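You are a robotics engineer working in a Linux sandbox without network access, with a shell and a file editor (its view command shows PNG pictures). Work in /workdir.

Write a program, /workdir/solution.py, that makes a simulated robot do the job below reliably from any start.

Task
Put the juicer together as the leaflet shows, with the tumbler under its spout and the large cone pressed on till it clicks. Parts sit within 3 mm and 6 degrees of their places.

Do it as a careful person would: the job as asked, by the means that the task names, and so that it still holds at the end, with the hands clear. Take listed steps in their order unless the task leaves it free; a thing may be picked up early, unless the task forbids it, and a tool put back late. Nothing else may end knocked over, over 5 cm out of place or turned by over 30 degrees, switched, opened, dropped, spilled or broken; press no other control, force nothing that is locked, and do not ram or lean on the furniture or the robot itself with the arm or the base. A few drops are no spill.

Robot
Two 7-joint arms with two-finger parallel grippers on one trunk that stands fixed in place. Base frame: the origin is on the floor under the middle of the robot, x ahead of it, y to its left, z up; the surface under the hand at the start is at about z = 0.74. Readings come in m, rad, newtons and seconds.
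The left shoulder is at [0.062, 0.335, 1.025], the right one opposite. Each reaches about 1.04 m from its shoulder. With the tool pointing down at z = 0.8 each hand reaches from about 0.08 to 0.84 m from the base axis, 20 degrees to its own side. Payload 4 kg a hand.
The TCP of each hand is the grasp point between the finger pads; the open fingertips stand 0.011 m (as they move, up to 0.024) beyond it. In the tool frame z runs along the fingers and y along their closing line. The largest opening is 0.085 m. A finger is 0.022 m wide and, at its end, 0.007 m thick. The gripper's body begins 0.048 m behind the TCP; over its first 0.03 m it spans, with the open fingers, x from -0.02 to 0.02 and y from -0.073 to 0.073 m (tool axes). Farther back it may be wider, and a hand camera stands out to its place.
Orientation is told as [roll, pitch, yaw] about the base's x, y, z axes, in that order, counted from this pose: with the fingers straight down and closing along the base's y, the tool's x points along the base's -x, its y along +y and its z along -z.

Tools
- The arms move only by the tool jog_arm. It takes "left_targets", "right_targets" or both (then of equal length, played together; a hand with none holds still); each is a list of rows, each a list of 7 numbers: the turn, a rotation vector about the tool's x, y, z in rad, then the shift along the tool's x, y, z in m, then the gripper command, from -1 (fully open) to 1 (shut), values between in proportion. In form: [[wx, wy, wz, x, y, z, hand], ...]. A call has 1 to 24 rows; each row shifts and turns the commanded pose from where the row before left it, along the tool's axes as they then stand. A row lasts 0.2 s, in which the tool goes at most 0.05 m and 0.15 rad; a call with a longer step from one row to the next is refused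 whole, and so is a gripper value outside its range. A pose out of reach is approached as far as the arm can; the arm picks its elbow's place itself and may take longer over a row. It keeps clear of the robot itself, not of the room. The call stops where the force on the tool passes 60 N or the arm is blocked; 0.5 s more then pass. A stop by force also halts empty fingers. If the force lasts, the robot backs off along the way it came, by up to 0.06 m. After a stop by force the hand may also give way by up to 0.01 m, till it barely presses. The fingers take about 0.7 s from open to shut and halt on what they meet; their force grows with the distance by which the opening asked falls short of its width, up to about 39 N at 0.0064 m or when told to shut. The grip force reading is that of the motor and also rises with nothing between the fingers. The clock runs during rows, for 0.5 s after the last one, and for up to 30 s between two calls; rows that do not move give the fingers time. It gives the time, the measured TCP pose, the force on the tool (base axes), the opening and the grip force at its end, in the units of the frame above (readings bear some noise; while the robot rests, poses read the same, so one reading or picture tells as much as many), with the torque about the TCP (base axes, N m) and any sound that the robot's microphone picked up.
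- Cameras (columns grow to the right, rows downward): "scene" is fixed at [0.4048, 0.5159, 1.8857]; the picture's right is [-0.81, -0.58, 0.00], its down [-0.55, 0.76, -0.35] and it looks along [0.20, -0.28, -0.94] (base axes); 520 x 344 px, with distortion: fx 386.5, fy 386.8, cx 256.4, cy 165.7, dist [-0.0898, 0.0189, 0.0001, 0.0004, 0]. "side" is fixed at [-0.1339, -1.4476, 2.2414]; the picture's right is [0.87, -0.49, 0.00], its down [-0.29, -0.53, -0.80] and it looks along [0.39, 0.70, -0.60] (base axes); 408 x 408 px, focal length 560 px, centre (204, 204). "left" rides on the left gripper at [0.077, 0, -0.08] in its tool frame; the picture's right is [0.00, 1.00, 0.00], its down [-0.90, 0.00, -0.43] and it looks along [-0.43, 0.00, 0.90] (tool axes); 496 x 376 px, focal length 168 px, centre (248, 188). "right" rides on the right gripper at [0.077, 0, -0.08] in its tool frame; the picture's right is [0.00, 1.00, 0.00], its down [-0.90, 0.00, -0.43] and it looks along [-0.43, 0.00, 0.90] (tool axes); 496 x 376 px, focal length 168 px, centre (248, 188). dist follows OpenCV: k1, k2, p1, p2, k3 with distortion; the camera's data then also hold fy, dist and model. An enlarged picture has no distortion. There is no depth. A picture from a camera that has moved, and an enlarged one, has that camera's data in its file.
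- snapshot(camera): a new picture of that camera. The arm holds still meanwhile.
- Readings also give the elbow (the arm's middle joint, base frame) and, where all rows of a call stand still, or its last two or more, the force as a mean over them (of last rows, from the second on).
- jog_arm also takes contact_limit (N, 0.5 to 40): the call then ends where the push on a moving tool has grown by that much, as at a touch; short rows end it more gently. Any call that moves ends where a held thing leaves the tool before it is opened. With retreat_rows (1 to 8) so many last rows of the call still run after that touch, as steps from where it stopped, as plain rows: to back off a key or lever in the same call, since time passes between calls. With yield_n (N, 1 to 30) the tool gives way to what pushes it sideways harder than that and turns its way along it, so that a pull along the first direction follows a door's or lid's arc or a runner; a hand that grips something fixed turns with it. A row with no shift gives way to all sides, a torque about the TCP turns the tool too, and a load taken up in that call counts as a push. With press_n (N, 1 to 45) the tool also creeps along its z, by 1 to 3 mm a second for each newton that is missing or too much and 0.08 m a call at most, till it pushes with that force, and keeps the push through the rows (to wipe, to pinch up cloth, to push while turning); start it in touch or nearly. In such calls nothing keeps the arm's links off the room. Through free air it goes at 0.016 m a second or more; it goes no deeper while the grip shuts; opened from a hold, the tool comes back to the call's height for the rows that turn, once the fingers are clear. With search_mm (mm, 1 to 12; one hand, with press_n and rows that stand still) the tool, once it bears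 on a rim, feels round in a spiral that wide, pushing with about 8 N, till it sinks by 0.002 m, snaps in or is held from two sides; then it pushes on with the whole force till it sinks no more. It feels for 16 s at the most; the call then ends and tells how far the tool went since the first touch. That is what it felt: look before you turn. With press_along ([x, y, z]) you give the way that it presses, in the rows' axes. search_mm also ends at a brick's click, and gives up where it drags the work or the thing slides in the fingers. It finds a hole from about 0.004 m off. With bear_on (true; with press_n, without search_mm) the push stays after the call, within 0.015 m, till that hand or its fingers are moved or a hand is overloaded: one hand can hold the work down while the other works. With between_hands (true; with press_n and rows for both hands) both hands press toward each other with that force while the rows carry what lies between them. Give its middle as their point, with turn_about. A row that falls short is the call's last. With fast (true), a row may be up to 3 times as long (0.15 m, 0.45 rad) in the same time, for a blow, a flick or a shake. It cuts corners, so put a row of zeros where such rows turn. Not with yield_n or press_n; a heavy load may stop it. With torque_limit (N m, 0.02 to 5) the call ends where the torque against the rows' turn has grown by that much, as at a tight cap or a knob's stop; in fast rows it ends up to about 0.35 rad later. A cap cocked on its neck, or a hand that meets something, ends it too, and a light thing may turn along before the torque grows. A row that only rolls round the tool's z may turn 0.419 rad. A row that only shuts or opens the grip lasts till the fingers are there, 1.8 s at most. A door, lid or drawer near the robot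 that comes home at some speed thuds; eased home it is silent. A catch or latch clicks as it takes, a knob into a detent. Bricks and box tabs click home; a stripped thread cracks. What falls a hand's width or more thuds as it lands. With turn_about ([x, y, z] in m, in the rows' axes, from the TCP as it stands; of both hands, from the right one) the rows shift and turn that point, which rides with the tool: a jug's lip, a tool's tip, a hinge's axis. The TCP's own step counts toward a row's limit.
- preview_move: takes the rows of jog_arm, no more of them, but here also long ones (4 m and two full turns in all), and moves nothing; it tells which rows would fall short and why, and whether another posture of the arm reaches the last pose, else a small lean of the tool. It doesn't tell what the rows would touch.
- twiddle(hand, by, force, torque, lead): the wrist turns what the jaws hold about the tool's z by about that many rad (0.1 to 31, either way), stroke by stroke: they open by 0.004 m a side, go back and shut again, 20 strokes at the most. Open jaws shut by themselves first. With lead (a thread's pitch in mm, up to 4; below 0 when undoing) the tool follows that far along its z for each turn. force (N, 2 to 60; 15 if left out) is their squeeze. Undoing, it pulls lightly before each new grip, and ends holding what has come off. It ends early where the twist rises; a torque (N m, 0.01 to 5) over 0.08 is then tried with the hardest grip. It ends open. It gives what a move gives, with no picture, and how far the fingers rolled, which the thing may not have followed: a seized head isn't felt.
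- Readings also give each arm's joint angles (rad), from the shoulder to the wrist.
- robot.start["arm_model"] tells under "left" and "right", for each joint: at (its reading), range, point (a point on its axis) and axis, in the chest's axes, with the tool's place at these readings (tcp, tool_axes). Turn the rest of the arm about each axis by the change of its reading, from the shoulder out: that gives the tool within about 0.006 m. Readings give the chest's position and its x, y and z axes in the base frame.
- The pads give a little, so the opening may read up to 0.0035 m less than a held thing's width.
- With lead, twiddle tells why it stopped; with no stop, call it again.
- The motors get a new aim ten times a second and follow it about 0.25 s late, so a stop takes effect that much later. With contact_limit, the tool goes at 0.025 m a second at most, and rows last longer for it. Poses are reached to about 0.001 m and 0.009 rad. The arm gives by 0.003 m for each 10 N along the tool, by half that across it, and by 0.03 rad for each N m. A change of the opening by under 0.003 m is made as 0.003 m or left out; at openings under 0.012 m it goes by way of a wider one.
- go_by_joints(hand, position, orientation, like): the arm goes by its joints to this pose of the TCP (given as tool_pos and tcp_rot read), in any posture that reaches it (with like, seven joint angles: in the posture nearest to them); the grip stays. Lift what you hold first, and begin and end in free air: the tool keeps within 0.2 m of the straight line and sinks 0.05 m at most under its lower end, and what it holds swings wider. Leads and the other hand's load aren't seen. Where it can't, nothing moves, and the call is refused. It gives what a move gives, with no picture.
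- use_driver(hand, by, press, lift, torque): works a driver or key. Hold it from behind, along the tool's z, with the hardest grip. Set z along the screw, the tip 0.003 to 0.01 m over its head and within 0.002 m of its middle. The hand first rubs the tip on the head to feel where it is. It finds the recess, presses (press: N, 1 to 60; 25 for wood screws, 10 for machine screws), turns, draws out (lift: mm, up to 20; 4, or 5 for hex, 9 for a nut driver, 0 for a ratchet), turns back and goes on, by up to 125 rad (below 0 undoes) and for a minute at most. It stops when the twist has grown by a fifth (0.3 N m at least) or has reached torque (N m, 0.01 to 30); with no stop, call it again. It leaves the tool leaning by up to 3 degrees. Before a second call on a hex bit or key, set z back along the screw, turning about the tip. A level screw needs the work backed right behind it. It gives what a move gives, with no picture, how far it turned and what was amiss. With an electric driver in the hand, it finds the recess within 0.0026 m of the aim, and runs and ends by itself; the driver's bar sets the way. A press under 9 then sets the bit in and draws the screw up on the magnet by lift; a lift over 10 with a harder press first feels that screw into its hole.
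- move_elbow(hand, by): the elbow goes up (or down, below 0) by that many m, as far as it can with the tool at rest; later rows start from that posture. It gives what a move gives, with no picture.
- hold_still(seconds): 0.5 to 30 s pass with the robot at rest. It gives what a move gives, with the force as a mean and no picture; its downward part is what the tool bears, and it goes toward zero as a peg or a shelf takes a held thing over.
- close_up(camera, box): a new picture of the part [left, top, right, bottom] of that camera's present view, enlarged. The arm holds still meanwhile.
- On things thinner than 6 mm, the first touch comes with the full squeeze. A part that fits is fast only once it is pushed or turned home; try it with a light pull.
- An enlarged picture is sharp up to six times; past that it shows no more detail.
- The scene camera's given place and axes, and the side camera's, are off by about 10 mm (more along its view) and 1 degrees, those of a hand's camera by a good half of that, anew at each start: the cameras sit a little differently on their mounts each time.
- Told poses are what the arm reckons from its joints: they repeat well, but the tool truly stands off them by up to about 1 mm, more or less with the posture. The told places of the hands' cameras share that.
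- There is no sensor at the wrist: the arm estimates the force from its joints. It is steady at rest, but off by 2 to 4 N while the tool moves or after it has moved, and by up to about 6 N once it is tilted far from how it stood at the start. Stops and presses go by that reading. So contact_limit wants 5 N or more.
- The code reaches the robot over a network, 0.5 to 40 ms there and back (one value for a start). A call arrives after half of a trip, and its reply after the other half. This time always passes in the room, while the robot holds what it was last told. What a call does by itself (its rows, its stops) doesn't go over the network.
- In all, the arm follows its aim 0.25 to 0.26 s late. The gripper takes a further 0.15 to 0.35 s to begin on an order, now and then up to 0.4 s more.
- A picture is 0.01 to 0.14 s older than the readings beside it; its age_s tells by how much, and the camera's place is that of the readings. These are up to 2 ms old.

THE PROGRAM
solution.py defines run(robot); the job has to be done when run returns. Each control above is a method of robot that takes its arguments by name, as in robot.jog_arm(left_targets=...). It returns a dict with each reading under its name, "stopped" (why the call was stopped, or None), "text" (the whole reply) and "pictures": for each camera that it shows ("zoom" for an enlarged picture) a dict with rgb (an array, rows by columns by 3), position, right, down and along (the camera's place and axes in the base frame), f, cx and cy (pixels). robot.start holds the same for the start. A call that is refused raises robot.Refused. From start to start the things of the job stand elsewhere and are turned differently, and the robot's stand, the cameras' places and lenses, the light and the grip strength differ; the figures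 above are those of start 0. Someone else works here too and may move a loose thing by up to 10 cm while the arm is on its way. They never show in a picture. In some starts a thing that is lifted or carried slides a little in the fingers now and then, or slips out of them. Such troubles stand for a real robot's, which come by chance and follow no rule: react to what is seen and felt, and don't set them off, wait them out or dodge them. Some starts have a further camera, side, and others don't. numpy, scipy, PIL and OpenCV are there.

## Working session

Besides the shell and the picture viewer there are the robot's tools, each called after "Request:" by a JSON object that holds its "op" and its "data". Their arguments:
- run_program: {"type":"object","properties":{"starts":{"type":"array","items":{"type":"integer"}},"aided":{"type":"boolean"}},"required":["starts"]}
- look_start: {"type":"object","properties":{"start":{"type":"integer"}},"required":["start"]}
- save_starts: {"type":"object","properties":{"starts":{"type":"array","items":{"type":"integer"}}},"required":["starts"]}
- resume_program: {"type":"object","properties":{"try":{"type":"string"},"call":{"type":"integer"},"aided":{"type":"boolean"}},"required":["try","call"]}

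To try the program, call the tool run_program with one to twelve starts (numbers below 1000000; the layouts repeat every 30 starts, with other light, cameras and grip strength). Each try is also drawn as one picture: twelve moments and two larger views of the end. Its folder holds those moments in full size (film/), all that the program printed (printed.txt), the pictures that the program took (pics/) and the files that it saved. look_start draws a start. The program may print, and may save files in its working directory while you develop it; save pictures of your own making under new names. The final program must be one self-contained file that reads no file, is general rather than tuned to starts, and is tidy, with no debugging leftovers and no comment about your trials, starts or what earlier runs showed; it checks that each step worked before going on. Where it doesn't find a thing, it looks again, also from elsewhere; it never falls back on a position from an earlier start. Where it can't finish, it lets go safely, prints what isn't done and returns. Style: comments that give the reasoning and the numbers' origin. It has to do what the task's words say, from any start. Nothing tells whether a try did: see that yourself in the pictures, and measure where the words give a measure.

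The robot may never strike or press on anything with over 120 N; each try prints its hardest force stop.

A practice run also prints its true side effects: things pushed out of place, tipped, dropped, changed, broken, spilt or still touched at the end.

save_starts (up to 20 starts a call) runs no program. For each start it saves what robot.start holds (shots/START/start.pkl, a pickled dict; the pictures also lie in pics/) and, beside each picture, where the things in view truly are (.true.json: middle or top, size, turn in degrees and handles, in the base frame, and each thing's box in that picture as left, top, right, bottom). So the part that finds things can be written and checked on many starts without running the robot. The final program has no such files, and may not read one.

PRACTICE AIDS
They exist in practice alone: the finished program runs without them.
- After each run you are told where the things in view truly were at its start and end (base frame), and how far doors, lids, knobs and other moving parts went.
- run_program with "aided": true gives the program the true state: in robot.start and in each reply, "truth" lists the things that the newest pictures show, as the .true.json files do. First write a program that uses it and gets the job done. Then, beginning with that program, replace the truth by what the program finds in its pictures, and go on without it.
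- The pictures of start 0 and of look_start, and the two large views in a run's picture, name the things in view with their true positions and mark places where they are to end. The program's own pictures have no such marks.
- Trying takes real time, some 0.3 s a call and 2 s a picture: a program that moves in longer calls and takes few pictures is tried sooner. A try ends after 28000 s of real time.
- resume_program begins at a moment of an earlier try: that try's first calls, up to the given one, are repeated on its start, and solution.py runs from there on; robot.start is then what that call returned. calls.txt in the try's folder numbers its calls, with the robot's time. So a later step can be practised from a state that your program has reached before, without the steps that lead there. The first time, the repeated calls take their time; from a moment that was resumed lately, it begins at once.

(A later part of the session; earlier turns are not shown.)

View /workdir/v/a.png

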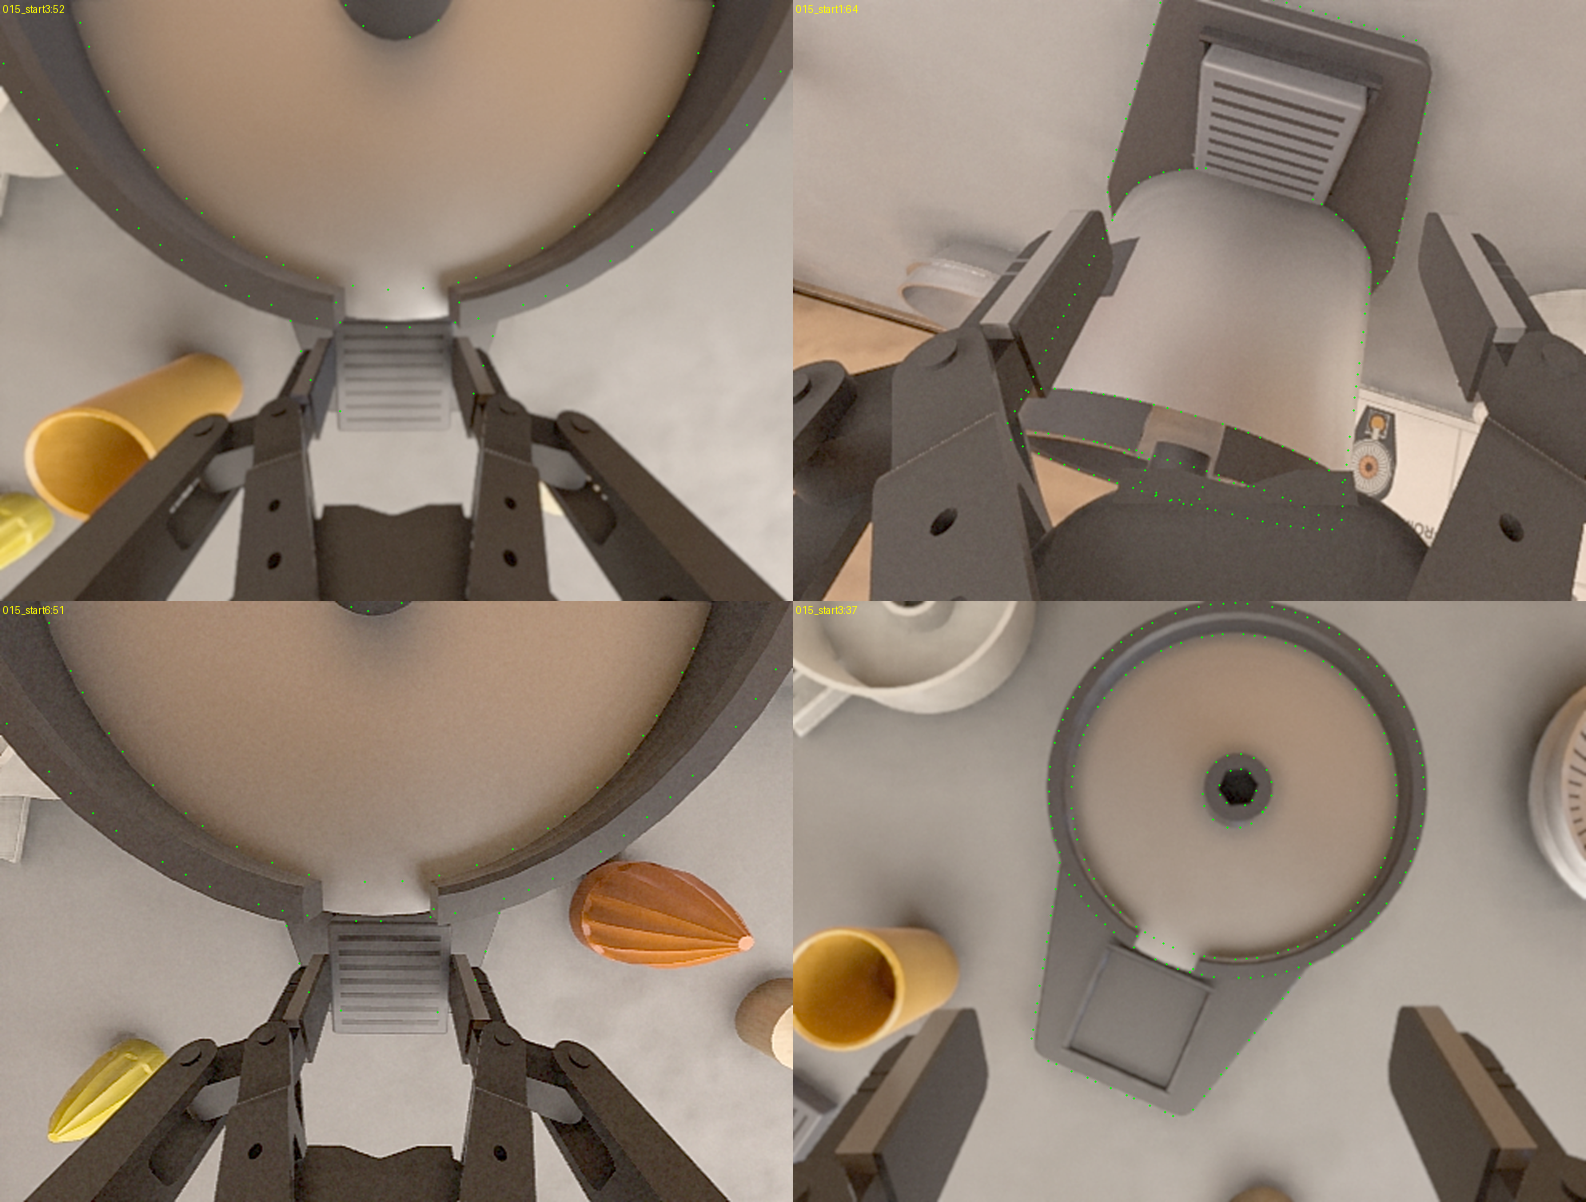

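```bash
cd /workdir && ls && wc -l src/* && cat src/s1_geom.py src/s2_shapes.py
```

```text
__pycache__
build.sh
dev
pics
runs
shots
solution.py
src
start0
tools_mont.py
v
  192 src/s1_geom.py
  117 src/s2_shapes.py
  209 src/s2_view.py
  192 src/s3_arm.py
  100 src/s4_plan.py
  187 src/s5_job.py
  209 src/s6_job.py
 1206 total
"""Assemble the citrus juicer in the order of its leaflet."""
from dataclasses import dataclass
from functools import cached_property

import cv2
import numpy as np

TABLE = 0.74
WORKTOP = np.array([0.62, 0.08, TABLE])     # middle of the area that the two hands serve
SKIM = 0.008                                # a part carried this low over the table lands upright if it slips
UP = np.array([0.0, 0.0, 1.0])
DOWNWARD = np.diag([-1.0, 1.0, -1.0])   # the tool's axes at roll = pitch = yaw = 0


class Trouble(Exception):
    """A step did not go as planned. The caller may look again and retry."""


# ---------------------------------------------------------------- frames (4 x 4 matrices)

def rot(vector):
    return cv2.Rodrigues(np.asarray(vector, float))[0]


def rotvec(matrix):
    """Rotation vector of a matrix; exact for tiny angles too, which OpenCV rounds to zero."""
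    skew = np.array([matrix[2, 1] - matrix[1, 2], matrix[0, 2] - matrix[2, 0], matrix[1, 0] - matrix[0, 1]]) / 2
    sine, cosine = np.linalg.norm(skew), (np.trace(matrix) - 1) / 2
    if cosine < -0.99:
        return cv2.Rodrigues(np.ascontiguousarray(matrix))[0].ravel()
    return skew * np.arctan2(sine, cosine) / max(sine, 1e-12)


def frame(position=(0, 0, 0), axes=np.eye(3)):
    result = np.eye(4)
    result[:3, :3], result[:3, 3] = axes, position
    return result


def upright(x, y, z=TABLE, yaw=0.0):
    return frame((x, y, z), rot(UP * yaw))


def spin(angle):
    return upright(0, 0, 0, angle)


def shifted(pose, vector):
    return frame(vector) @ pose


def raised(pose, height):
    return shifted(pose, UP * height)


def inv(pose):
    return frame(-pose[:3, :3].T @ pose[:3, 3], pose[:3, :3].T)


def apply(pose, points):
    return np.asarray(points, float) @ pose[:3, :3].T + pose[:3, 3]


def tool_axes(yaw, lean):
    """Fingers leaning about their closing line; a positive lean puts the camera on the upper side."""
    return rot(UP * yaw) @ rot([0, lean, 0]) @ DOWNWARD


def wrap(angle, period=2 * np.pi):
    return (angle + period / 2) % period - period / 2


def yaw_of(pose):
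    return np.arctan2(pose[1, 0] - pose[0, 1], pose[0, 0] + pose[1, 1])


def tilt_of(pose):
    return np.arccos(np.clip(pose[2, 2], -1, 1))


def apart(a, b):
    return np.linalg.norm(a[:3, 3] - b[:3, 3])


def angle_between(a, b):
    return np.linalg.norm(rotvec(a[:3, :3].T @ b[:3, :3]))


def blend(a, b, count, turn=None):
    """Poses from a (left out) to b. Tilt and yaw change separately, the yaw by `turn` if given."""
    yaw_a, yaw_b = yaw_of(a), yaw_of(b)
    turn = wrap(yaw_b - yaw_a) if turn is None else turn
    tilt_a, tilt_b = rotvec(a[:3, :3] @ rot(-UP * yaw_a)), rotvec(b[:3, :3] @ rot(-UP * yaw_b))
    return [frame(a[:3, 3] + s * (b[:3, 3] - a[:3, 3]), rot(tilt_a + s * (tilt_b - tilt_a)) @ rot(UP * (yaw_a + s * turn)))
            for s in np.arange(1, count + 1) / count]


def ring(radius, z, count=24):
    angle = np.arange(count) * 2 * np.pi / count
    return np.column_stack([radius * np.cos(angle), radius * np.sin(angle), np.full(count, z)])


# ---------------------------------------------------------------- the parts

@dataclass(eq=False)
class Part:
    """A part's frame lies on its axis, level with its foot; x points to the base's nose when assembled."""
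    name: str
    solids: list            # (x of the centre, inner radius, outer radius, top); the first one is gripped
    seat: tuple = None      # (x, z) of its foot in the base's frame when assembled
    entry: float = 0.0      # height over the seat from which it can first touch what it goes on to
    width: float = 0.0      # between the pads
    opening: float = 0.0    # of the fingers on the way to it
    tips: float = 0.0       # height of the lowest fingertip corner over the foot
    offset: float = 0.0     # of the grip from the axis, along the closing line
    faces: int = 0          # directions it can be gripped from; 0 if it is round there
    fits: int = 0           # turns in which it fits its seat; 0 if any turn will do
    repeats: int = 0        # turns in which it looks the same; 0 if it does in any
    pose: np.ndarray = None
    placed: bool = False

    @property
    def radius(self):
        return max(outer for x, _, outer, _ in self.solids if x == 0)

    @property
    def height(self):
        return max(top for *_, top in self.solids)

    @property
    def middle(self):
        """Centre of a ball round the part, in the base frame."""
        return apply(self.pose, [(self.length - self.radius) / 2, 0, self.height / 2])

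    @property
    def length(self):
        return max(x + outer for x, _, outer, _ in self.solids)

    @property
    def extent(self):
        """Radius of that ball, roughly."""
        return max(self.length + self.radius, self.height) / 2

    def underside(self):
        return np.concatenate([ring(outer * k, 0) + [x, 0, 0] for x, _, outer, _ in self.solids for k in (0.5, 1)])


def make_parts():
    """Sizes were triangulated from hand-camera pictures of the parts."""
    parts = [
        Part("base", [(0, 0, 0.071, 0.103), (0, 0.060, 0.066, 0.117), (0, 0, 0.012, 0.120),
                      (0, 0, 0.080, 0.012), (0.105, 0, 0.062, 0.012)]),
        Part("stand", [(0, 0, 0.026, 0.018)]),
        Part("block", [(0, 0, 0.036, 0.016)], (0.110, 0.014), 0.005, 0.054, 0.072, 0.0065, faces=4, fits=2, repeats=2),
        Part("tumbler", [(0, 0, 0.027, 0.068)], (0.110, 0.030), 0.0, 0.053, 0.072, 0.042),
        Part("shaft", [(0, 0, 0.007, 0.066)], (0, 0.105), 0.015, 0.012, 0.034, 0.030, faces=6, fits=6, repeats=6),
        Part("bowl", [(0, 0, 0.0165, 0.022), (0, 0.056, 0.068, 0.048), (0.085, 0, 0.018, 0.022)],
             (0, 0.105), 0.066, 0.033, 0.048, 0.0085, fits=1, repeats=1),
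        Part("strainer", [(0, 0.0605, 0.069, 0.040)], (0, 0.130), 0.041, 0.003, 0.022, 0.027, offset=0.0621),
        Part("small cone", [(0, 0, 0.021, 0.048)], (0, 0.136), 0.035, 0.042, 0.058, 0.002, fits=6, repeats=10),
        Part("large cone", [(0, 0, 0.029, 0.062)], (0, 0.138), 0.046, 0.058, 0.072, 0.0025, repeats=12),
        Part("cover", [(0, 0, 0.012, 0.080), (0, 0, 0.068, 0.056)], (0, 0.156), 0.042, 0.023, 0.044, 0.062),
    ]
    return {part.name: part for part in parts}


def solids_of(parts):
    """Rows of (x, y, inner radius, outer radius, top) in the base frame, each filled down to the table."""
    rows = [(*apply(part.pose, [x, 0, 0])[:2], inner, outer, part.pose[2, 3] + top)
            for part in parts if part.pose is not None for x, inner, outer, top in part.solids]
    return np.array(rows).reshape(-1, 5)


def gaps(points, solids):
    """Level and upright distance from each point to each solid; both are negative inside."""
    radius = np.hypot(points[:, 0, None] - solids[:, 0], points[:, 1, None] - solids[:, 1])
    inner = np.where(solids[:, 2] > 0, solids[:, 2], -1.0)
    return np.maximum(inner - radius, radius - solids[:, 3]), points[:, 2, None] - solids[:, 4]


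def clearance(points, solids):
    if not len(solids):
        return 1.0
    level, above = gaps(points, solids)
    return np.hypot(np.maximum(level, 0), np.maximum(above, 0)).min()


def rise_to_clear(points, solids, margin):
    """How far the points have to go up to pass over the table and all solids near them."""
    level, above = gaps(points, solids)
    return max(min(margin, SKIM) + TABLE - points[:, 2].min(), margin - above[level < margin].min(initial=1.0))



# ---------------------------------------------------------------- what the parts look like

MARK = 2


class Shape:
    """A profile turned about the z axis, with upright walls and flat marks. All are given in mm.

    The profile runs from the bottom's middle round the outside to the top's middle. Each of its points is
    (radius, height, crease); a crease shows as an edge from anywhere, other edges only in outline.
    A wall is a line of (x, y, bottom, top) with its material to the left.
    """

    def __init__(self, profile=(), walls=(), marks=(), sides=48, turn=0.0):
        profile = np.reshape(profile, (-1, 3)).astype(float)
        self.profile = profile[:, :2] / 1000
        edges = []      # (from, to, normals of the two faces that meet there, crease)
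        corners = [apply(spin(turn), ring(r / np.cos(np.pi / sides), z, sides)) for r, z, _ in profile]
        normals = [apply(spin(turn + np.pi / sides), ring(dz, -dr, sides)) / np.hypot(dr, dz)
                   for dr, dz, _ in np.diff(profile, axis=0)]
        for i, normal in enumerate(normals):
            edges += [(corners[i][k - 1], corners[i][k], normals[i - 1][k - 1], normal[k - 1], profile[i, 2])
                      for k in range(sides if i else 0)]
            edges += [(corners[i][k], corners[i + 1][k], normal[k - 1], normal[k], sides < 8 and abs(normal[k, 2]) < 0.9)
                      for k in range(sides)]
        for ends in (np.array(pair, float) for line in walls for pair in zip(line, line[1:])):
            along = ends[1, :3] - ends[0, :3]
            outward = np.cross(along, UP) / np.linalg.norm(along)
            edges += [(*ends[:, :3], -UP, outward, 0), (*ends[:, [0, 1, 3]], UP, outward, 0)]
        edges += [(*np.array(pair, float), UP, UP, MARK) for line in marks for pair in zip(line, line[1:])]
        spacing, samples = profile[:, 0].max(initial=12) / 15, []
        for a, b, *faces in edges:
            count = int(np.linalg.norm(b - a) / spacing) + 1
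            samples += [((a + (b - a) * (i + 0.5) / count) / 1000, (b - a) / count / 1000, *faces) for i in range(count)]
        self.points, self.steps, self.left, self.right, self.kind = map(np.array, zip(*samples))

    def edges(self, eye, marks):
        """Points that show as edges from the eye, the step to the next one, and points just off the surface."""
        line = eye - self.points
        left, right = (self.left * line).sum(1) > 0, (self.right * line).sum(1) > 0
        shown = (left != right) | (left & (self.kind == 1)) | ((self.kind == MARK) & marks)
        return self.points[shown], self.steps[shown], self.points[shown] + 0.0004 * (self.left + self.right)[shown]

    def hides(self, points, eye):
        """Whether the line from each point to the eye meets one of the profile's cones."""
        (r, z), (dr, dz) = self.profile[:-1].T, np.diff(self.profile, axis=0).T
        start, line = points[:, None], (eye - points)[:, None]
        u, v = r * dz + dr * (start[..., 2] - z), dr * line[..., 2]
        a = dz ** 2 * (line[..., :2] ** 2).sum(-1) - v ** 2 + 1e-30
        b = dz ** 2 * (start[..., :2] * line[..., :2]).sum(-1) - u * v
        c = dz ** 2 * (start[..., :2] ** 2).sum(-1) - u ** 2
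        t = (np.array([-1, 1])[:, None, None] * np.sqrt(np.maximum(b * b - a * c, 0)) - b) / a
        hit = start + np.clip(t, 0, 1)[..., None] * line
        out, up = np.hypot(hit[..., 0], hit[..., 1]) - r, hit[..., 2] - z
        share = np.clip((out * dr + up * dz) / (dr ** 2 + dz ** 2), 0, 1)
        return ((np.hypot(out - share * dr, up - share * dz) < 1e-5) & (t > 0)).any(axis=(0, 2))


def mirrored(*lines):
    return [[(x, side * y, *z) for x, y, *z in line[::side]] for line in lines for side in (1, -1)]


def ribbed(ridge, count):
    """A reamer on a plain skirt, from the line of (radius, height) that each of its ridges follows."""
    profile = [(0, 0), (ridge[0][0], 0), *ridge, (0, ridge[-1][1])]
    return Shape([(r, z, 0) for r, z in profile], marks=np.stack([ring(r, z, count) for r, z in ridge], 1))


SPOUT = dict(walls=mirrored([(100, 0, 0, 3), (100, 9, 0, 3)], [(97, 10, 0, 13), (61, 10, 0, 13)]),
             marks=mirrored([(61, 7, 13), (96, 7, 13)]))

# The numbers were fitted to calibrated hand-camera pictures of each part from many sides.
SHAPES = {
    "base": Shape([(0, 14, 0), (72, 14, 0), (66, 105, 1), (66, 116, 0), (60.4, 116, 0), (60.4, 105, 1), (11.8, 105, 1),
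                   (11.8, 120, 0), (0, 120, 0)],
                  mirrored([(150, 0, 2, 12), (150, 41, 2, 12)], [(145, 46.6, 2, 12), (30, 77.5, 2, 12), (-30, 77.5, 2, 12)]),
                  mirrored([(60, 11.3, 116), (65, 11.3, 116)], [(7.2, 0, 120), (3.6, 6.2, 120), (-3.6, 6.2, 120), (-7.2, 0, 120)])),
    "stand": Shape([(0, 0, 0), (25.9, 0, 0), (25.9, 18, 1), (7.7, 18, 1), (7.7, 4, 0), (0, 4, 0)]),
    "block": Shape([(0, 0, 0), (25.6, 0, 0), (26.9, 1.5, 0), (26.9, 14.5, 0), (25.6, 16, 0), (0, 16, 0)],
                   sides=4, turn=np.pi / 4, marks=[[(x - 1.2, -22, 16), (x + 1.2, -22, 16), (x + 1.2, 22, 16), (x - 1.2, 22, 16), (x - 1.2, -22, 16)]
                          for x in np.linspace(-20, 20, 7)]),
    "tumbler": Shape([(0, 0, 0), (23.3, 0, 0), (27, 67.6, 0), (25.4, 68.6, 1), (23.9, 67.7, 1), (19.8, 3.3, 1), (0, 3.3, 0)]),
    "shaft": Shape([(0, 0, 0), (4.7, 0, 1), (6, 1.3, 1), (6, 64.7, 1), (4.7, 66, 1), (0, 66, 0)], sides=6),
    "bowl": Shape([(13, 0, 0), (59, 0, 0), (60.3, 14, 0), (68, 48, 1), (64.7, 48, 1), (56.7, 4, 1), (16.5, 4, 0), (16.5, 22, 1),
                   (13, 22, 1), (13, 0, 0)], **SPOUT),
    "strainer": Shape([(8.8, 0, 0), (56, 0, 0), (61, 22, 0), (69, 22, 0), (69, 24.4, 1), (63.9, 24.4, 0), (63.9, 40, 1),
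                       (60.8, 40, 1), (53.5, 3.4, 1), (8.8, 3.4, 1), (8.8, 0, 0)]),
    "small cone": ribbed([(21, 12), (17.9, 26.4), (10.7, 40.8), (3.6, 48)], 10),
    "large cone": ribbed([(29, 12), (25.7, 28.5), (16.9, 45.3), (3.4, 62)], 12),
    "cover": Shape([(0, 0, 0), (67.8, 0, 0), (67.8, 42, 0), (62.2, 53.2, 0), (10.6, 58.5, 1), (11, 73.5, 0), (11.8, 78.6, 0),
                    (10.5, 80, 0), (0, 80, 0)]),
}

# A ring (radius, height) on each part, and its colour there against the grey table: the logarithms of
# brightness, red over green and green over blue, each as (middle, spread) over many lights and cameras.
COLOURS = {
    "base": (0.063, 0.116, [(-0.8, 0.5), (0.05, 0.2), (0.0, 0.2)]),
    "stand": (0.018, 0.018, [(0.3, 0.3), (0.08, 0.15), (0.25, 0.13)]),
    "block": (0.012, 0.012, [(-0.5, 0.4), (0.0, 0.12), (-0.04, 0.12)]),
    "tumbler": (0.010, 0.040, [(-0.9, 1.0), (0.55, 0.3), (1.7, 0.8)]),
    "shaft": (0.002, 0.033, [(0.0, 2.0), (0.0, 0.4), (0.0, 0.4)]),
    "bowl": (0.040, 0.010, [(0.2, 0.3), (0.0, 0.15), (0.05, 0.15)]),
    "strainer": (0.022, 0.003, [(0.0, 0.6), (0.07, 0.2), (0.05, 0.2)]),
    "small cone": (0.007, 0.020, [(-0.25, 0.7), (0.12, 0.18), (1.4, 0.55)]),
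    "large cone": (0.010, 0.025, [(-0.5, 0.6), (0.68, 0.25), (1.15, 0.55)]),
    "cover": (0.005, 0.072, [(-1.05, 0.5), (0.05, 0.2), (0.0, 0.2)]),
}

# The open fingers' pads, the ribs on their sides and the front of the palm, in the tool frame.
FINGERS = Shape(marks=mirrored(
    [(-10.92, 42.62, -24.28), (-11.11, 42.62, 5.12)], [(-6.13, 42.62, 11.15), (5.67, 42.62, 11.23)],
    [(10.92, 44.21, -24.14), (10.72, 44.21, 6.26)], [(10.92, 49.3, -24.14), (10.77, 49.3, -0.74)],
    [(9.34, 43.6, 9.89), (9.34, 48.5, 9.89)], [(10.93, 45, -26.18), (10.93, 48.5, -26.18)],
    [(9.67, 9, -48), (9.67, 14.5, -48)], [(9.68, 1.5, -49.74), (9.67, 7, -48.26)],
    [(9.68, 15.53, -48.75), (9.69, 15.53, -50.95)]))
```

```bash
cd /workdir && cat src/s2_view.py src/s3_arm.py
```

```text
# ---------------------------------------------------------------- fitting shapes to pictures

class View:
    """A hand-camera picture, the place it was taken from, and how much of it the hand leaves free."""

    def __init__(self, picture, tool, mount, gap=None):
        self.tool, self.camera = tool, tool @ mount
        self.focal, self.centre = picture["f"], np.array([picture["cx"], picture["cy"]]) - 0.5
        # The square root evens out the grain between dark and bright areas.
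        self.image = cv2.GaussianBlur(16 * np.sqrt(picture["rgb"].astype(np.float32) + 4), (0, 0), 0.8)
        self.free = np.zeros(self.image.shape[:2], np.float32)
        self.free[2:-2, 2:-2] = 1
        for corners in hand_blocks(gap) if gap is not None else ():
            cv2.fillConvexPoly(self.free, cv2.convexHull(self.project(apply(tool, corners)).round().astype(np.int32)), 0)
        # Edge directions as doubled angles, so that dark-on-light and light-on-dark count alike.
        dx, dy = cv2.Sobel(self.image, cv2.CV_32F, 1, 0) / 8, cv2.Sobel(self.image, cv2.CV_32F, 0, 1) / 8
        power = (dx * dx + dy * dy).mean(2)
        self.grain = 0.7 + 2 * np.sqrt(np.median(power))
        scale = self.free / (power + self.grain ** 2)
        self.field = np.dstack([(dx * dx - dy * dy).mean(2) * scale, (2 * dx * dy).mean(2) * scale, self.free])
        self.blurred = {0: self.field}

    @cached_property
    def colours(self):
        """Brightness and tints as in COLOURS, with the free share as a fourth channel."""
        logs = 2 * np.log(self.image) @ np.array([[1 / 3, 1, 0], [1 / 3, -1, 1], [1 / 3, 0, -1]], np.float32)
        picture = np.dstack([logs, self.free])
        table = sample(picture, self.project(WORKTOP + grid([0.2, 0.4, 0], 0.01))[None])[0]
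        return picture - [*np.median(table[table[:, 3] > 0.99, :3], axis=0), 0]

    def project(self, points):
        local = (points - self.camera[:3, 3]) @ self.camera[:3, :3]
        return self.centre + self.focal * local[..., :2] / np.maximum(local[..., 2:], 0.002)

    def pixel(self, point):
        """Size of a pixel at the point, in m."""
        return max((point - self.camera[:3, 3]) @ self.camera[:3, 2], 0.02) / self.focal

    def edges(self, body, pose, others=(), most=300):
        """Evenly spread points on the edges of the body that show here, and their normals in the picture.

        A body is a list of (shape, its pose in the body's frame); `others` are (shape, pose) that may hide it.
        """
        placed = [(shape, pose @ offset) for shape, offset in body]
        found = []
        for shape, where in placed:
            points, steps, lifted = shape.edges(apply(inv(where), self.camera[:3, 3]), self.pixel(where[:3, 3]) < 0.0012)
            found.append([apply(where, points), apply(where, points + steps), apply(where, lifted)])
        points, ends, lifted = np.concatenate(found, axis=1)
        along = self.project(ends) - self.project(points)
        length = np.minimum(np.linalg.norm(along, axis=1), 30)
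        chosen = np.flatnonzero(np.diff(np.cumsum(length) // max(2.5, length.sum() / most), prepend=0))
        for shape, where in placed + list(others):
            if len(shape.profile):
                chosen = chosen[~shape.hides(apply(inv(where), lifted[chosen]), apply(inv(where), self.camera[:3, 3]))]
        return points[chosen], along[chosen, ::-1] * [1, -1] / np.linalg.norm(along[chosen], axis=1, keepdims=True)

    def agreement(self, points, normals, shifts, blur=0):
        """For each shift of the edges: their summed agreement with the picture's, and how many are in sight."""
        if blur not in self.blurred:
            self.blurred[blur] = cv2.GaussianBlur(self.field, (0, 0), blur)
        cosine, sine, free = sample(self.blurred[blur], self.project(points + shifts[:, None])).transpose(2, 0, 1)
        x, y = normals.T
        return np.array([cosine @ (x * x - y * y) + sine @ (2 * x * y), free.sum(1)])

    def match(self, points, normals, reach):
        """The picture's edge within `reach` pixels across each point, and how far to trust it."""
        pixels, steps = self.project(points), np.arange(-reach - 1, reach + 1.1, 0.5)
        across = pixels[:, None] + steps[:, None] * normals[:, None]
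        along = normals[:, None, ::-1] * [1, -1]
        profile = sum(sample(self.image, across + k * along, cv2.INTER_CUBIC) for k in (-1.5, 0, 1.5)) / 3
        slope = np.sqrt(((profile[:, 2:] - profile[:, :-2]) ** 2).mean(2))
        before, middle, after = slope[:, :-2], slope[:, 1:-1], slope[:, 2:]
        trust = ((middle >= before) & (middle > after)) * middle ** 2 / (middle ** 2 + self.grain ** 2)
        trust *= sample(self.free, across[:, 2:-2]) > 0.99
        offset = steps[2:-2] + 0.25 * (before - after) / np.minimum(before - 2 * middle + after, -1e-6)
        best = np.arange(len(points)), (trust * middle ** 0.3 * np.exp(-(steps[2:-2] / reach) ** 2)).argmax(1)
        return pixels + np.clip(offset[best], -reach, reach)[:, None] * normals, trust[best]


def sample(image, pixels, method=cv2.INTER_LINEAR):
    if not pixels.size:
        return np.zeros(pixels.shape[:-1] + image.shape[2:])
    return cv2.remap(image, np.clip(pixels, -9, 9999).astype(np.float32), None, method)


def hand_blocks(gap):
    """Corners of convex blocks that cover the fingers, links and palm, in the tool frame."""
    half, tip = gap / 2, fingertip(gap)
    sections = [(tip + 0.0005, 0.012, half - 0.0005, half + 0.008), (tip - 0.025, 0.012, half - 0.0005, half + 0.0095),
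                (tip - 0.027, 0.015, half - 0.0005, half + 0.016), (tip - 0.038, 0.020, half - 0.002, half + 0.020),
                (tip - 0.052, 0.020, 0.7 * half - 0.004, half + 0.033), (-0.075, 0.021, 0.0, max(half + 0.03, 0.06))]
    blocks = [[(i * x, side * y, z) for z, x, *ys in pair for y in ys for i in (-1, 1)]
              for pair in zip(sections, sections[1:]) for side in (-1, 1)]
    return np.array(blocks + [[(i * x, j * y, z) for z, x, y in ((-0.047, 0.012, 0.018), (-0.075, 0.04, 0.04))
                               for i in (-1, 1) for j in (-1, 1)]])


def grid(spans, steps):
    """All combinations of even steps from -span to span, as rows."""
    counts = np.round(np.divide(spans, steps)).astype(int)
    axes = [np.arange(-count, count + 1) * span / max(count, 1) for span, count in zip(spans, counts)]
    return np.stack(np.meshgrid(*axes), -1).reshape(-1, len(spans))


def agreement(views, body, pose, others, shifts=np.zeros((1, 3)), step=0.0):
    """As View.agreement, over several views, with the pictures blurred to suit the step between the shifts."""
    return sum(view.agreement(*view.edges(body, pose, others, 150 if step else 300), shifts,
                              round(0.5 * step / view.pixel(pose[:3, 3]))) for view in views)


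def support(*arguments):
    """Share of the body's edges that the pictures bear out. A body out of sight has none."""
    agreed, in_sight = agreement(*arguments)
    return agreed / (in_sight + 8)


def displaced(pose, pivot, change):
    return pivot @ frame(change[:3], rot(change[3:])) @ inv(pivot) @ pose


def refine(views, body, pose, pivot, spans, change, others, reach):
    """Least squares on the edges' distances, with the spans as a soft limit on the change."""
    free = np.flatnonzero(spans)
    change = np.array(change, float)
    for share in (1, 0.6, 0.3, 0, 0):
        current, sights = displaced(pose, pivot, change), []
        for view in views:
            points, normals = view.edges(body, current, others)
            pixels = max(2, round(share * reach / view.pixel(current[:3, 3])))
            sights.append((view, apply(inv(current), points), normals, pixels, *view.match(points, normals, pixels)))

        def misses(trial):
            where = displaced(pose, pivot, trial)
            return np.concatenate([((view.project(apply(where, points)) - found) * normals).sum(1)
                                   for view, points, normals, _, found, _ in sights])

        trust = np.concatenate([sight[5] for sight in sights])
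        scale = np.concatenate([np.full(len(sight[5]), 0.4 * sight[3]) for sight in sights])
        for _ in range(3):
            miss = misses(change)
            slopes = np.column_stack([(misses(change + 1e-5 * np.eye(6)[i]) - miss) / 1e-5 * spans[i] for i in free])
            # Neighbouring points err alike, so each counts as little.
            weighted = slopes.T * (0.3 * trust / (1 + (miss / scale) ** 2))
            change[free] -= spans[free] * np.linalg.solve(weighted @ slopes + np.eye(len(free)),
                                                          weighted @ miss + change[free] / spans[free])
    return displaced(pose, pivot, change)


def locate(views, body, pose, spans, others=(), pivot=None, size=0.05):
    """The body's best pose near the given one, and its support.

    `spans` says how far to look: three shifts and three turns, in the axes of `pivot` (the pose itself if None).
    A coarse sweep comes first; `size` is the lever at which a turn counts as a shift.
    """
    pivot, spans = pose if pivot is None else pivot, np.array(spans, float)
    step = 1.5 * min(view.pixel(pose[:3, 3]) for view in views)
    while True:
        shifts, turns = grid(spans[:3], step), grid(spans[3:], step / size)
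        if len(turns) <= 130 and len(shifts) <= 8000 and len(shifts) * len(turns) <= 30000:
            break
        step *= 1.2
    scores = np.array([agreement(views, body, displaced(pose, pivot, [0, 0, 0, *turn]), others,
                                 shifts @ pivot[:3, :3].T, step)[0] for turn in turns])
    results = []
    for _ in range(3):
        i, j = np.unravel_index(scores.argmax(), scores.shape)
        results.append(refine(views, body, pose, pivot, spans, [*shifts[j], *turns[i]], others, 1.5 * step))
        near = np.linalg.norm(turns - turns[i], axis=1)[:, None] * size + np.linalg.norm(shifts - shifts[j], axis=1)
        scores[near < 2.5 * step] = -1
    best = max(results, key=lambda fitted: np.dot([1, -0.25], agreement(views, body, fitted, others)))
    return best, support(views, body, best, others)[0]


def likeness(views, name, pose, shifts=np.zeros((1, 3))):
    """From 0 to 1: how well the colours suit the part, for each shift of the pose."""
    radius, height, colour = COLOURS[name]
    middle, spread = np.transpose(colour)
    points = apply(pose, ring(radius, height, 6)) + shifts[:, None]
    seen = np.concatenate([sample(view.colours, view.project(points)) for view in views], axis=1)
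    fit = np.exp(-(((seen[..., :3] - middle) / spread) ** 4).sum(-1))
    return (fit * seen[..., 3]).sum(1) / (seen[..., 3].sum(1) + 0.5)


def scan(views, name, rests, centre, spans, others=(), allowed=lambda pose: True):
    """The part's best pose in an area of the table and a score from 0 to 1.

    `rests` are the poses it may have at the origin. The area is swept in tiles, within which the outline of
    the part hardly changes.
    """
    body, step = [(SHAPES[name], np.eye(4))], 0.004
    shifts, found = grid([0.04, 0.04, 0], step), []
    for middle in centre + grid([*spans, 0], 0.08):
        near = sorted(views, key=lambda view: np.linalg.norm(view.camera[:3, 3] - middle))[:4]
        for rest in rests:
            pose = shifted(rest, middle)
            scores = likeness(near, name, pose, shifts)
            likely = shifts[scores > 0.25]
            if len(likely):
                scores = np.sqrt(scores[scores > 0.25]) * support(near, body, pose, others, likely, step)
                found.append((scores.max(), shifted(pose, likely[scores.argmax()]), near))
    results = [(None, 0.0)]
    for _, pose, near in sorted((item for item in found if allowed(item[1])), key=lambda item: -item[0])[:5]:
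        turn = np.pi if name in ("base", "bowl") else 0.3 * (len(rests) > 1)
        pose, share = locate(near, body, pose, [0.006, 0.006, 0, 0, 0, turn], others, frame(pose[:3, 3]), 0.08)
        results.append((pose, share * np.sqrt(likeness(near, name, pose)[0])))
    return max(results, key=lambda result: result[1])

# ---------------------------------------------------------------- the arms

MAX_OPENING = 0.085
UPPER_ARM, FOREARM, HAND = 0.4208, 0.3144, 0.3095   # from robot.start["arm_model"], to the TCP
REACH = 0.705               # shoulder to wrist, with the elbow still bent by a third of a radian each side
SIDE = {"left": 1, "right": -1}
CAMERA = frame((0.077, 0, -0.08), rot([0, -0.4444, 0]) @ rot(UP * np.pi / 2))   # on either hand, by the data sheet
FOCAL, MIDDLE = 168.5, np.array([248, 188])


def fingertip(opening):
    """How far the tips stand beyond the TCP. The fingers swing on links 0.0572 m long."""
    return 0.011 + np.sqrt(0.0572 ** 2 - (opening / 2 - 0.0052) ** 2) - 0.0433


def hand_outline(opening):
    """Points on the fingers, body, camera and wrist in the tool frame, from the data sheet and pictures."""
    half, tip = opening / 2, fingertip(opening)
    sections = [(tip, 0.011, half + 0.007), (tip - 0.036, 0.011, half + 0.015), (tip - 0.046, 0.016, half + 0.030),
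                (-0.048, 0.020, half + 0.031), (-0.074, 0.020, max(half + 0.031, 0.06)),
                (-0.080, 0.038, 0.060), (-0.150, 0.047, 0.047), (-0.360, 0.050, 0.050)]
    points = []
    for a, b in zip(sections, sections[1:]):
        for z, x, y in np.linspace(a, b, int((a[0] - b[0]) / (0.007 if a[0] > -0.07 else 0.025)) + 1, endpoint=False):
            points += [(i * x, j * y, z) for i in (-1, 0, 1) for j in (-1, 1)]
            points += [(i * x, j * (half if z > -0.048 else y / 3), z) for i in (-1, 1) for j in (-1, 1)]
    points += [(x, y, z) for x in (0.06, 0.095) for y in (-0.03, 0, 0.03) for z in (-0.068, -0.11)]
    points += [(0.085, y, z) for y in (-0.05, 0, 0.05) for z in (-0.15, -0.2)]
    return np.array(points)


def shoulder(side):
    return np.array([0.06, 0.335 * SIDE[side], 1.025])


def posture(side, poses):
    """For tool poses: shoulder-wrist distance, wrist bend and last joint's roll with the elbow up, wrist's x."""
    wrist = poses[..., :3, 3] - HAND * poses[..., :3, 2]
    line = wrist - shoulder(side)
    span = np.linalg.norm(line, axis=-1, keepdims=True)
    along = line / span
    over = UP - along * along[..., 2:]
    over /= np.linalg.norm(over, axis=-1, keepdims=True)
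    length = np.clip(span, 0.2, 0.72)
    cosine = (UPPER_ARM ** 2 + length ** 2 - FOREARM ** 2) / (2 * UPPER_ARM * length)
    forearm = (along * length - UPPER_ARM * (cosine * along + np.sqrt(1 - cosine ** 2) * over)) / FOREARM
    x, y, z = np.moveaxis(np.einsum("...i,...ij->...j", forearm, poses[..., :3, :3]), -1, 0)
    return span[..., 0], np.arccos(np.clip(z, -1, 1)), np.arctan2(y, x), wrist[..., 0]


def strain(side, poses):
    """Zero where the arm is at ease, growing toward its limits, infinite beyond them.

    The wrist bends by 2.04 rad and rolls by 3.05 rad at most; the arm places its elbow itself, hence the margins.
    """
    span, bend, roll, wrist_x = posture(side, poses)
    excess = np.maximum(0, [(span - 0.65) / (REACH - 0.65), (0.38 - span) / 0.08, (bend - 1.7) / 0.25,
                            (0.6 - bend) / 0.3, (np.abs(roll) - 2.2) / 0.5, (0.3 - wrist_x) / 0.1])
    return np.where(excess.max(0) > 1, np.inf, (excess ** 2).sum(0))


def within_reach(side, pose):
    """The pose, drawn level toward the shoulder as far as its height demands."""
    line = pose[:3, 3] - HAND * pose[:3, 2] - shoulder(side)
    level = np.hypot(*line[:2])
    excess = level - np.sqrt(max(REACH ** 2 - line[2] ** 2, 0.04))
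    return pose if excess <= 0 else shifted(pose, [*(-excess * line[:2] / level), 0])


class Arm:
    def __init__(self, robot, side):
        self.robot, self.side = robot, side
        self.opening = MAX_OPENING      # as ordered
        self.load = None                # the part in the fingers
        self.hold = None                # its pose in the tool frame
        self.mount = CAMERA             # the camera's pose in the tool frame
        self.sounds = []
        self.read(robot.start)
        self.aim = self.pose            # rows count from the commanded pose

    def read(self, reply):
        roll, pitch, yaw = reply[self.side + "_tcp_rot"]
        self.pose = frame(reply[self.side + "_tool_pos"], rot(UP * yaw) @ rot([0, pitch, 0]) @ rot([roll, 0, 0]) @ DOWNWARD)
        self.gap = reply[self.side + "_finger_gap"]
        self.force = np.array(reply[self.side + "_wrist_force"])
        self.joints = reply[self.side + "_joint angles"]
        self.sounds.append(str(reply.get("heard")))
        self.reply = reply

    def picture(self, box):
        return self.robot.close_up(camera=self.side, box=[int(edge) for edge in box])["pictures"]["zoom"]

    def look(self, point=None, radius=None):
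        """A view of the ball round the point, or of all that the camera sees."""
        centre = half = MIDDLE
        if point is not None:
            local = apply(inv(self.pose @ self.mount), point)
            half = MIDDLE * np.clip(FOCAL * radius / local[2] / MIDDLE[1], 1 / 6, 1)
            centre = np.clip(MIDDLE + FOCAL * local[:2] / local[2], half, 2 * MIDDLE - half)
        return View(self.picture([*(centre - half), *(centre + half)]), self.pose, self.mount, self.gap)

    def follow(self, poses, **options):
        """One row to each pose. Returns why the motion was stopped, or None."""
        for first in range(0, len(poses), 24):
            rows = []
            for pose in poses[first:first + 24]:
                step = inv(self.aim) @ pose
                rows.append([*rotvec(step[:3, :3]).tolist(), *step[:3, 3].tolist(), float(1 - 2 * self.opening / MAX_OPENING)])
                self.aim = pose
            self.read(self.robot.jog_arm(**{self.side + "_targets": rows}, **options))
            if self.load and ("left the tool" in str(self.reply["stopped"]) or self.gap < 0.5 * self.load.width):
                self.aim, self.load.pose, self.load = self.pose, self.pose @ self.hold, None
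                raise Trouble("it slipped out of the fingers")
            short = apart(self.aim, self.pose) > 0.012 or angle_between(self.aim, self.pose) > 0.08
            if self.reply["stopped"] or short or "press_n" in options:
                self.aim = self.pose
                return self.reply["stopped"] or ("it fell short" if short else None)
        return None

    def line(self, goal, step=0.02, **options):
        count = int(max(apart(self.aim, goal) / step, angle_between(self.aim, goal) / 0.1)) + 1
        down = frame(axes=DOWNWARD)
        return self.follow([pose @ down for pose in blend(self.aim @ down, goal @ down, count)], **options)

    def settle(self, goal, tolerance=0.0005):
        """Take out the millimetre or so by which the tool stays off its commanded pose."""
        for _ in range(3):
            if apart(self.pose, goal) < tolerance and angle_between(self.pose, goal) < 10 * tolerance:
                break
            self.aim = self.pose
            self.line(goal)
        self.aim = goal

    def grip(self, opening):
        self.opening = opening
        self.follow([self.aim])

    def outline(self):
        points = hand_outline(max(self.opening, self.gap))
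        return points if self.load is None else np.concatenate([points, apply(self.hold, self.load.underside())])

    def sweep(self, goal):
        """Poses on the straight way to the goal, turning the way round that the last joint allows."""
        pivot = frame(axes=DOWNWARD) if self.load is None else self.hold    # so that a load stays level
        a, b = self.aim @ pivot, goal @ pivot
        short = wrap(yaw_of(b) - yaw_of(a))
        best = None
        for turn in (short, short - np.copysign(2 * np.pi, short)):
            count = int(max(apart(a, b) / 0.015, abs(turn) / 0.07, (tilt_of(a) + tilt_of(b)) / 0.07)) + 1
            poses = [self.aim] + [pose @ inv(pivot) for pose in blend(a, b, count, turn)]
            roll = np.unwrap(posture(self.side, np.array(poses))[2])
            actual = -SIDE[self.side] * self.joints[6]
            end = abs(roll[-1] - roll[0] + actual + wrap(roll[0] - actual))
            if best is None or end < best[0]:
                best = end, poses
        return best[1]

    def travel(self, goal, solids, margin=0.02):
        """Go to the goal as low as the things in between allow, so that a load that slips has little to fall."""
        outline, poses = self.outline(), self.sweep(goal)
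        places = np.array([pose[:3, 3] for pose in poses])
        distance = np.linalg.norm(places[:, None, :2] - places[None, :, :2], axis=2)
        heights = places[:, 2] if self.load is None else np.full(len(poses), min(places[[0, -1], 2]))
        path = poses
        for _ in range(3):
            needed = np.array([pose[2, 3] + rise_to_clear(apply(pose, outline), solids, margin) for pose in path])
            needed[[0, -1]] = np.maximum(needed[[0, -1]], places[[0, -1], 2])
            heights = np.maximum(heights, (needed[None, :] - 2 * distance).max(1))     # climb two in one at most
            path = [within_reach(self.side, raised(pose, z - pose[2, 3])) for pose, z in zip(poses, heights)]
        stopped = self.follow(spaced([self.aim] + path + [goal], 0.04 if self.load is None else 0.02))
        if not stopped:
            self.settle(goal, 0.003)
        if stopped or apart(self.pose, goal) > 0.006:
            raise Trouble(f"the {self.side} arm did not arrive: {stopped or 'out of reach'}")


def spaced(poses, step):
    """The path resampled into rows of at most `step` m and 0.12 rad, starting and ending gently."""
    moves = [inv(a) @ b for a, b in zip(poses, poses[1:])]
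    turns = [rotvec(move[:3, :3]) for move in moves]
    marks = np.cumsum([0] + [max(np.linalg.norm(move[:3, 3]) / step, np.linalg.norm(turn) / 0.12, 1e-6)
                             for move, turn in zip(moves, turns)])
    pace = np.ones(int(marks[-1]) + 2)
    pace[[0, -1]] = 0.5
    rows = []
    for mark in np.cumsum(pace) / pace.sum() * marks[-1]:
        i = min(np.searchsorted(marks, mark), len(moves)) - 1
        share = (mark - marks[i]) / (marks[i + 1] - marks[i])
        rows.append(poses[i] @ frame(moves[i][:3, 3] * share, rot(turns[i] * share)))
    return rows
```

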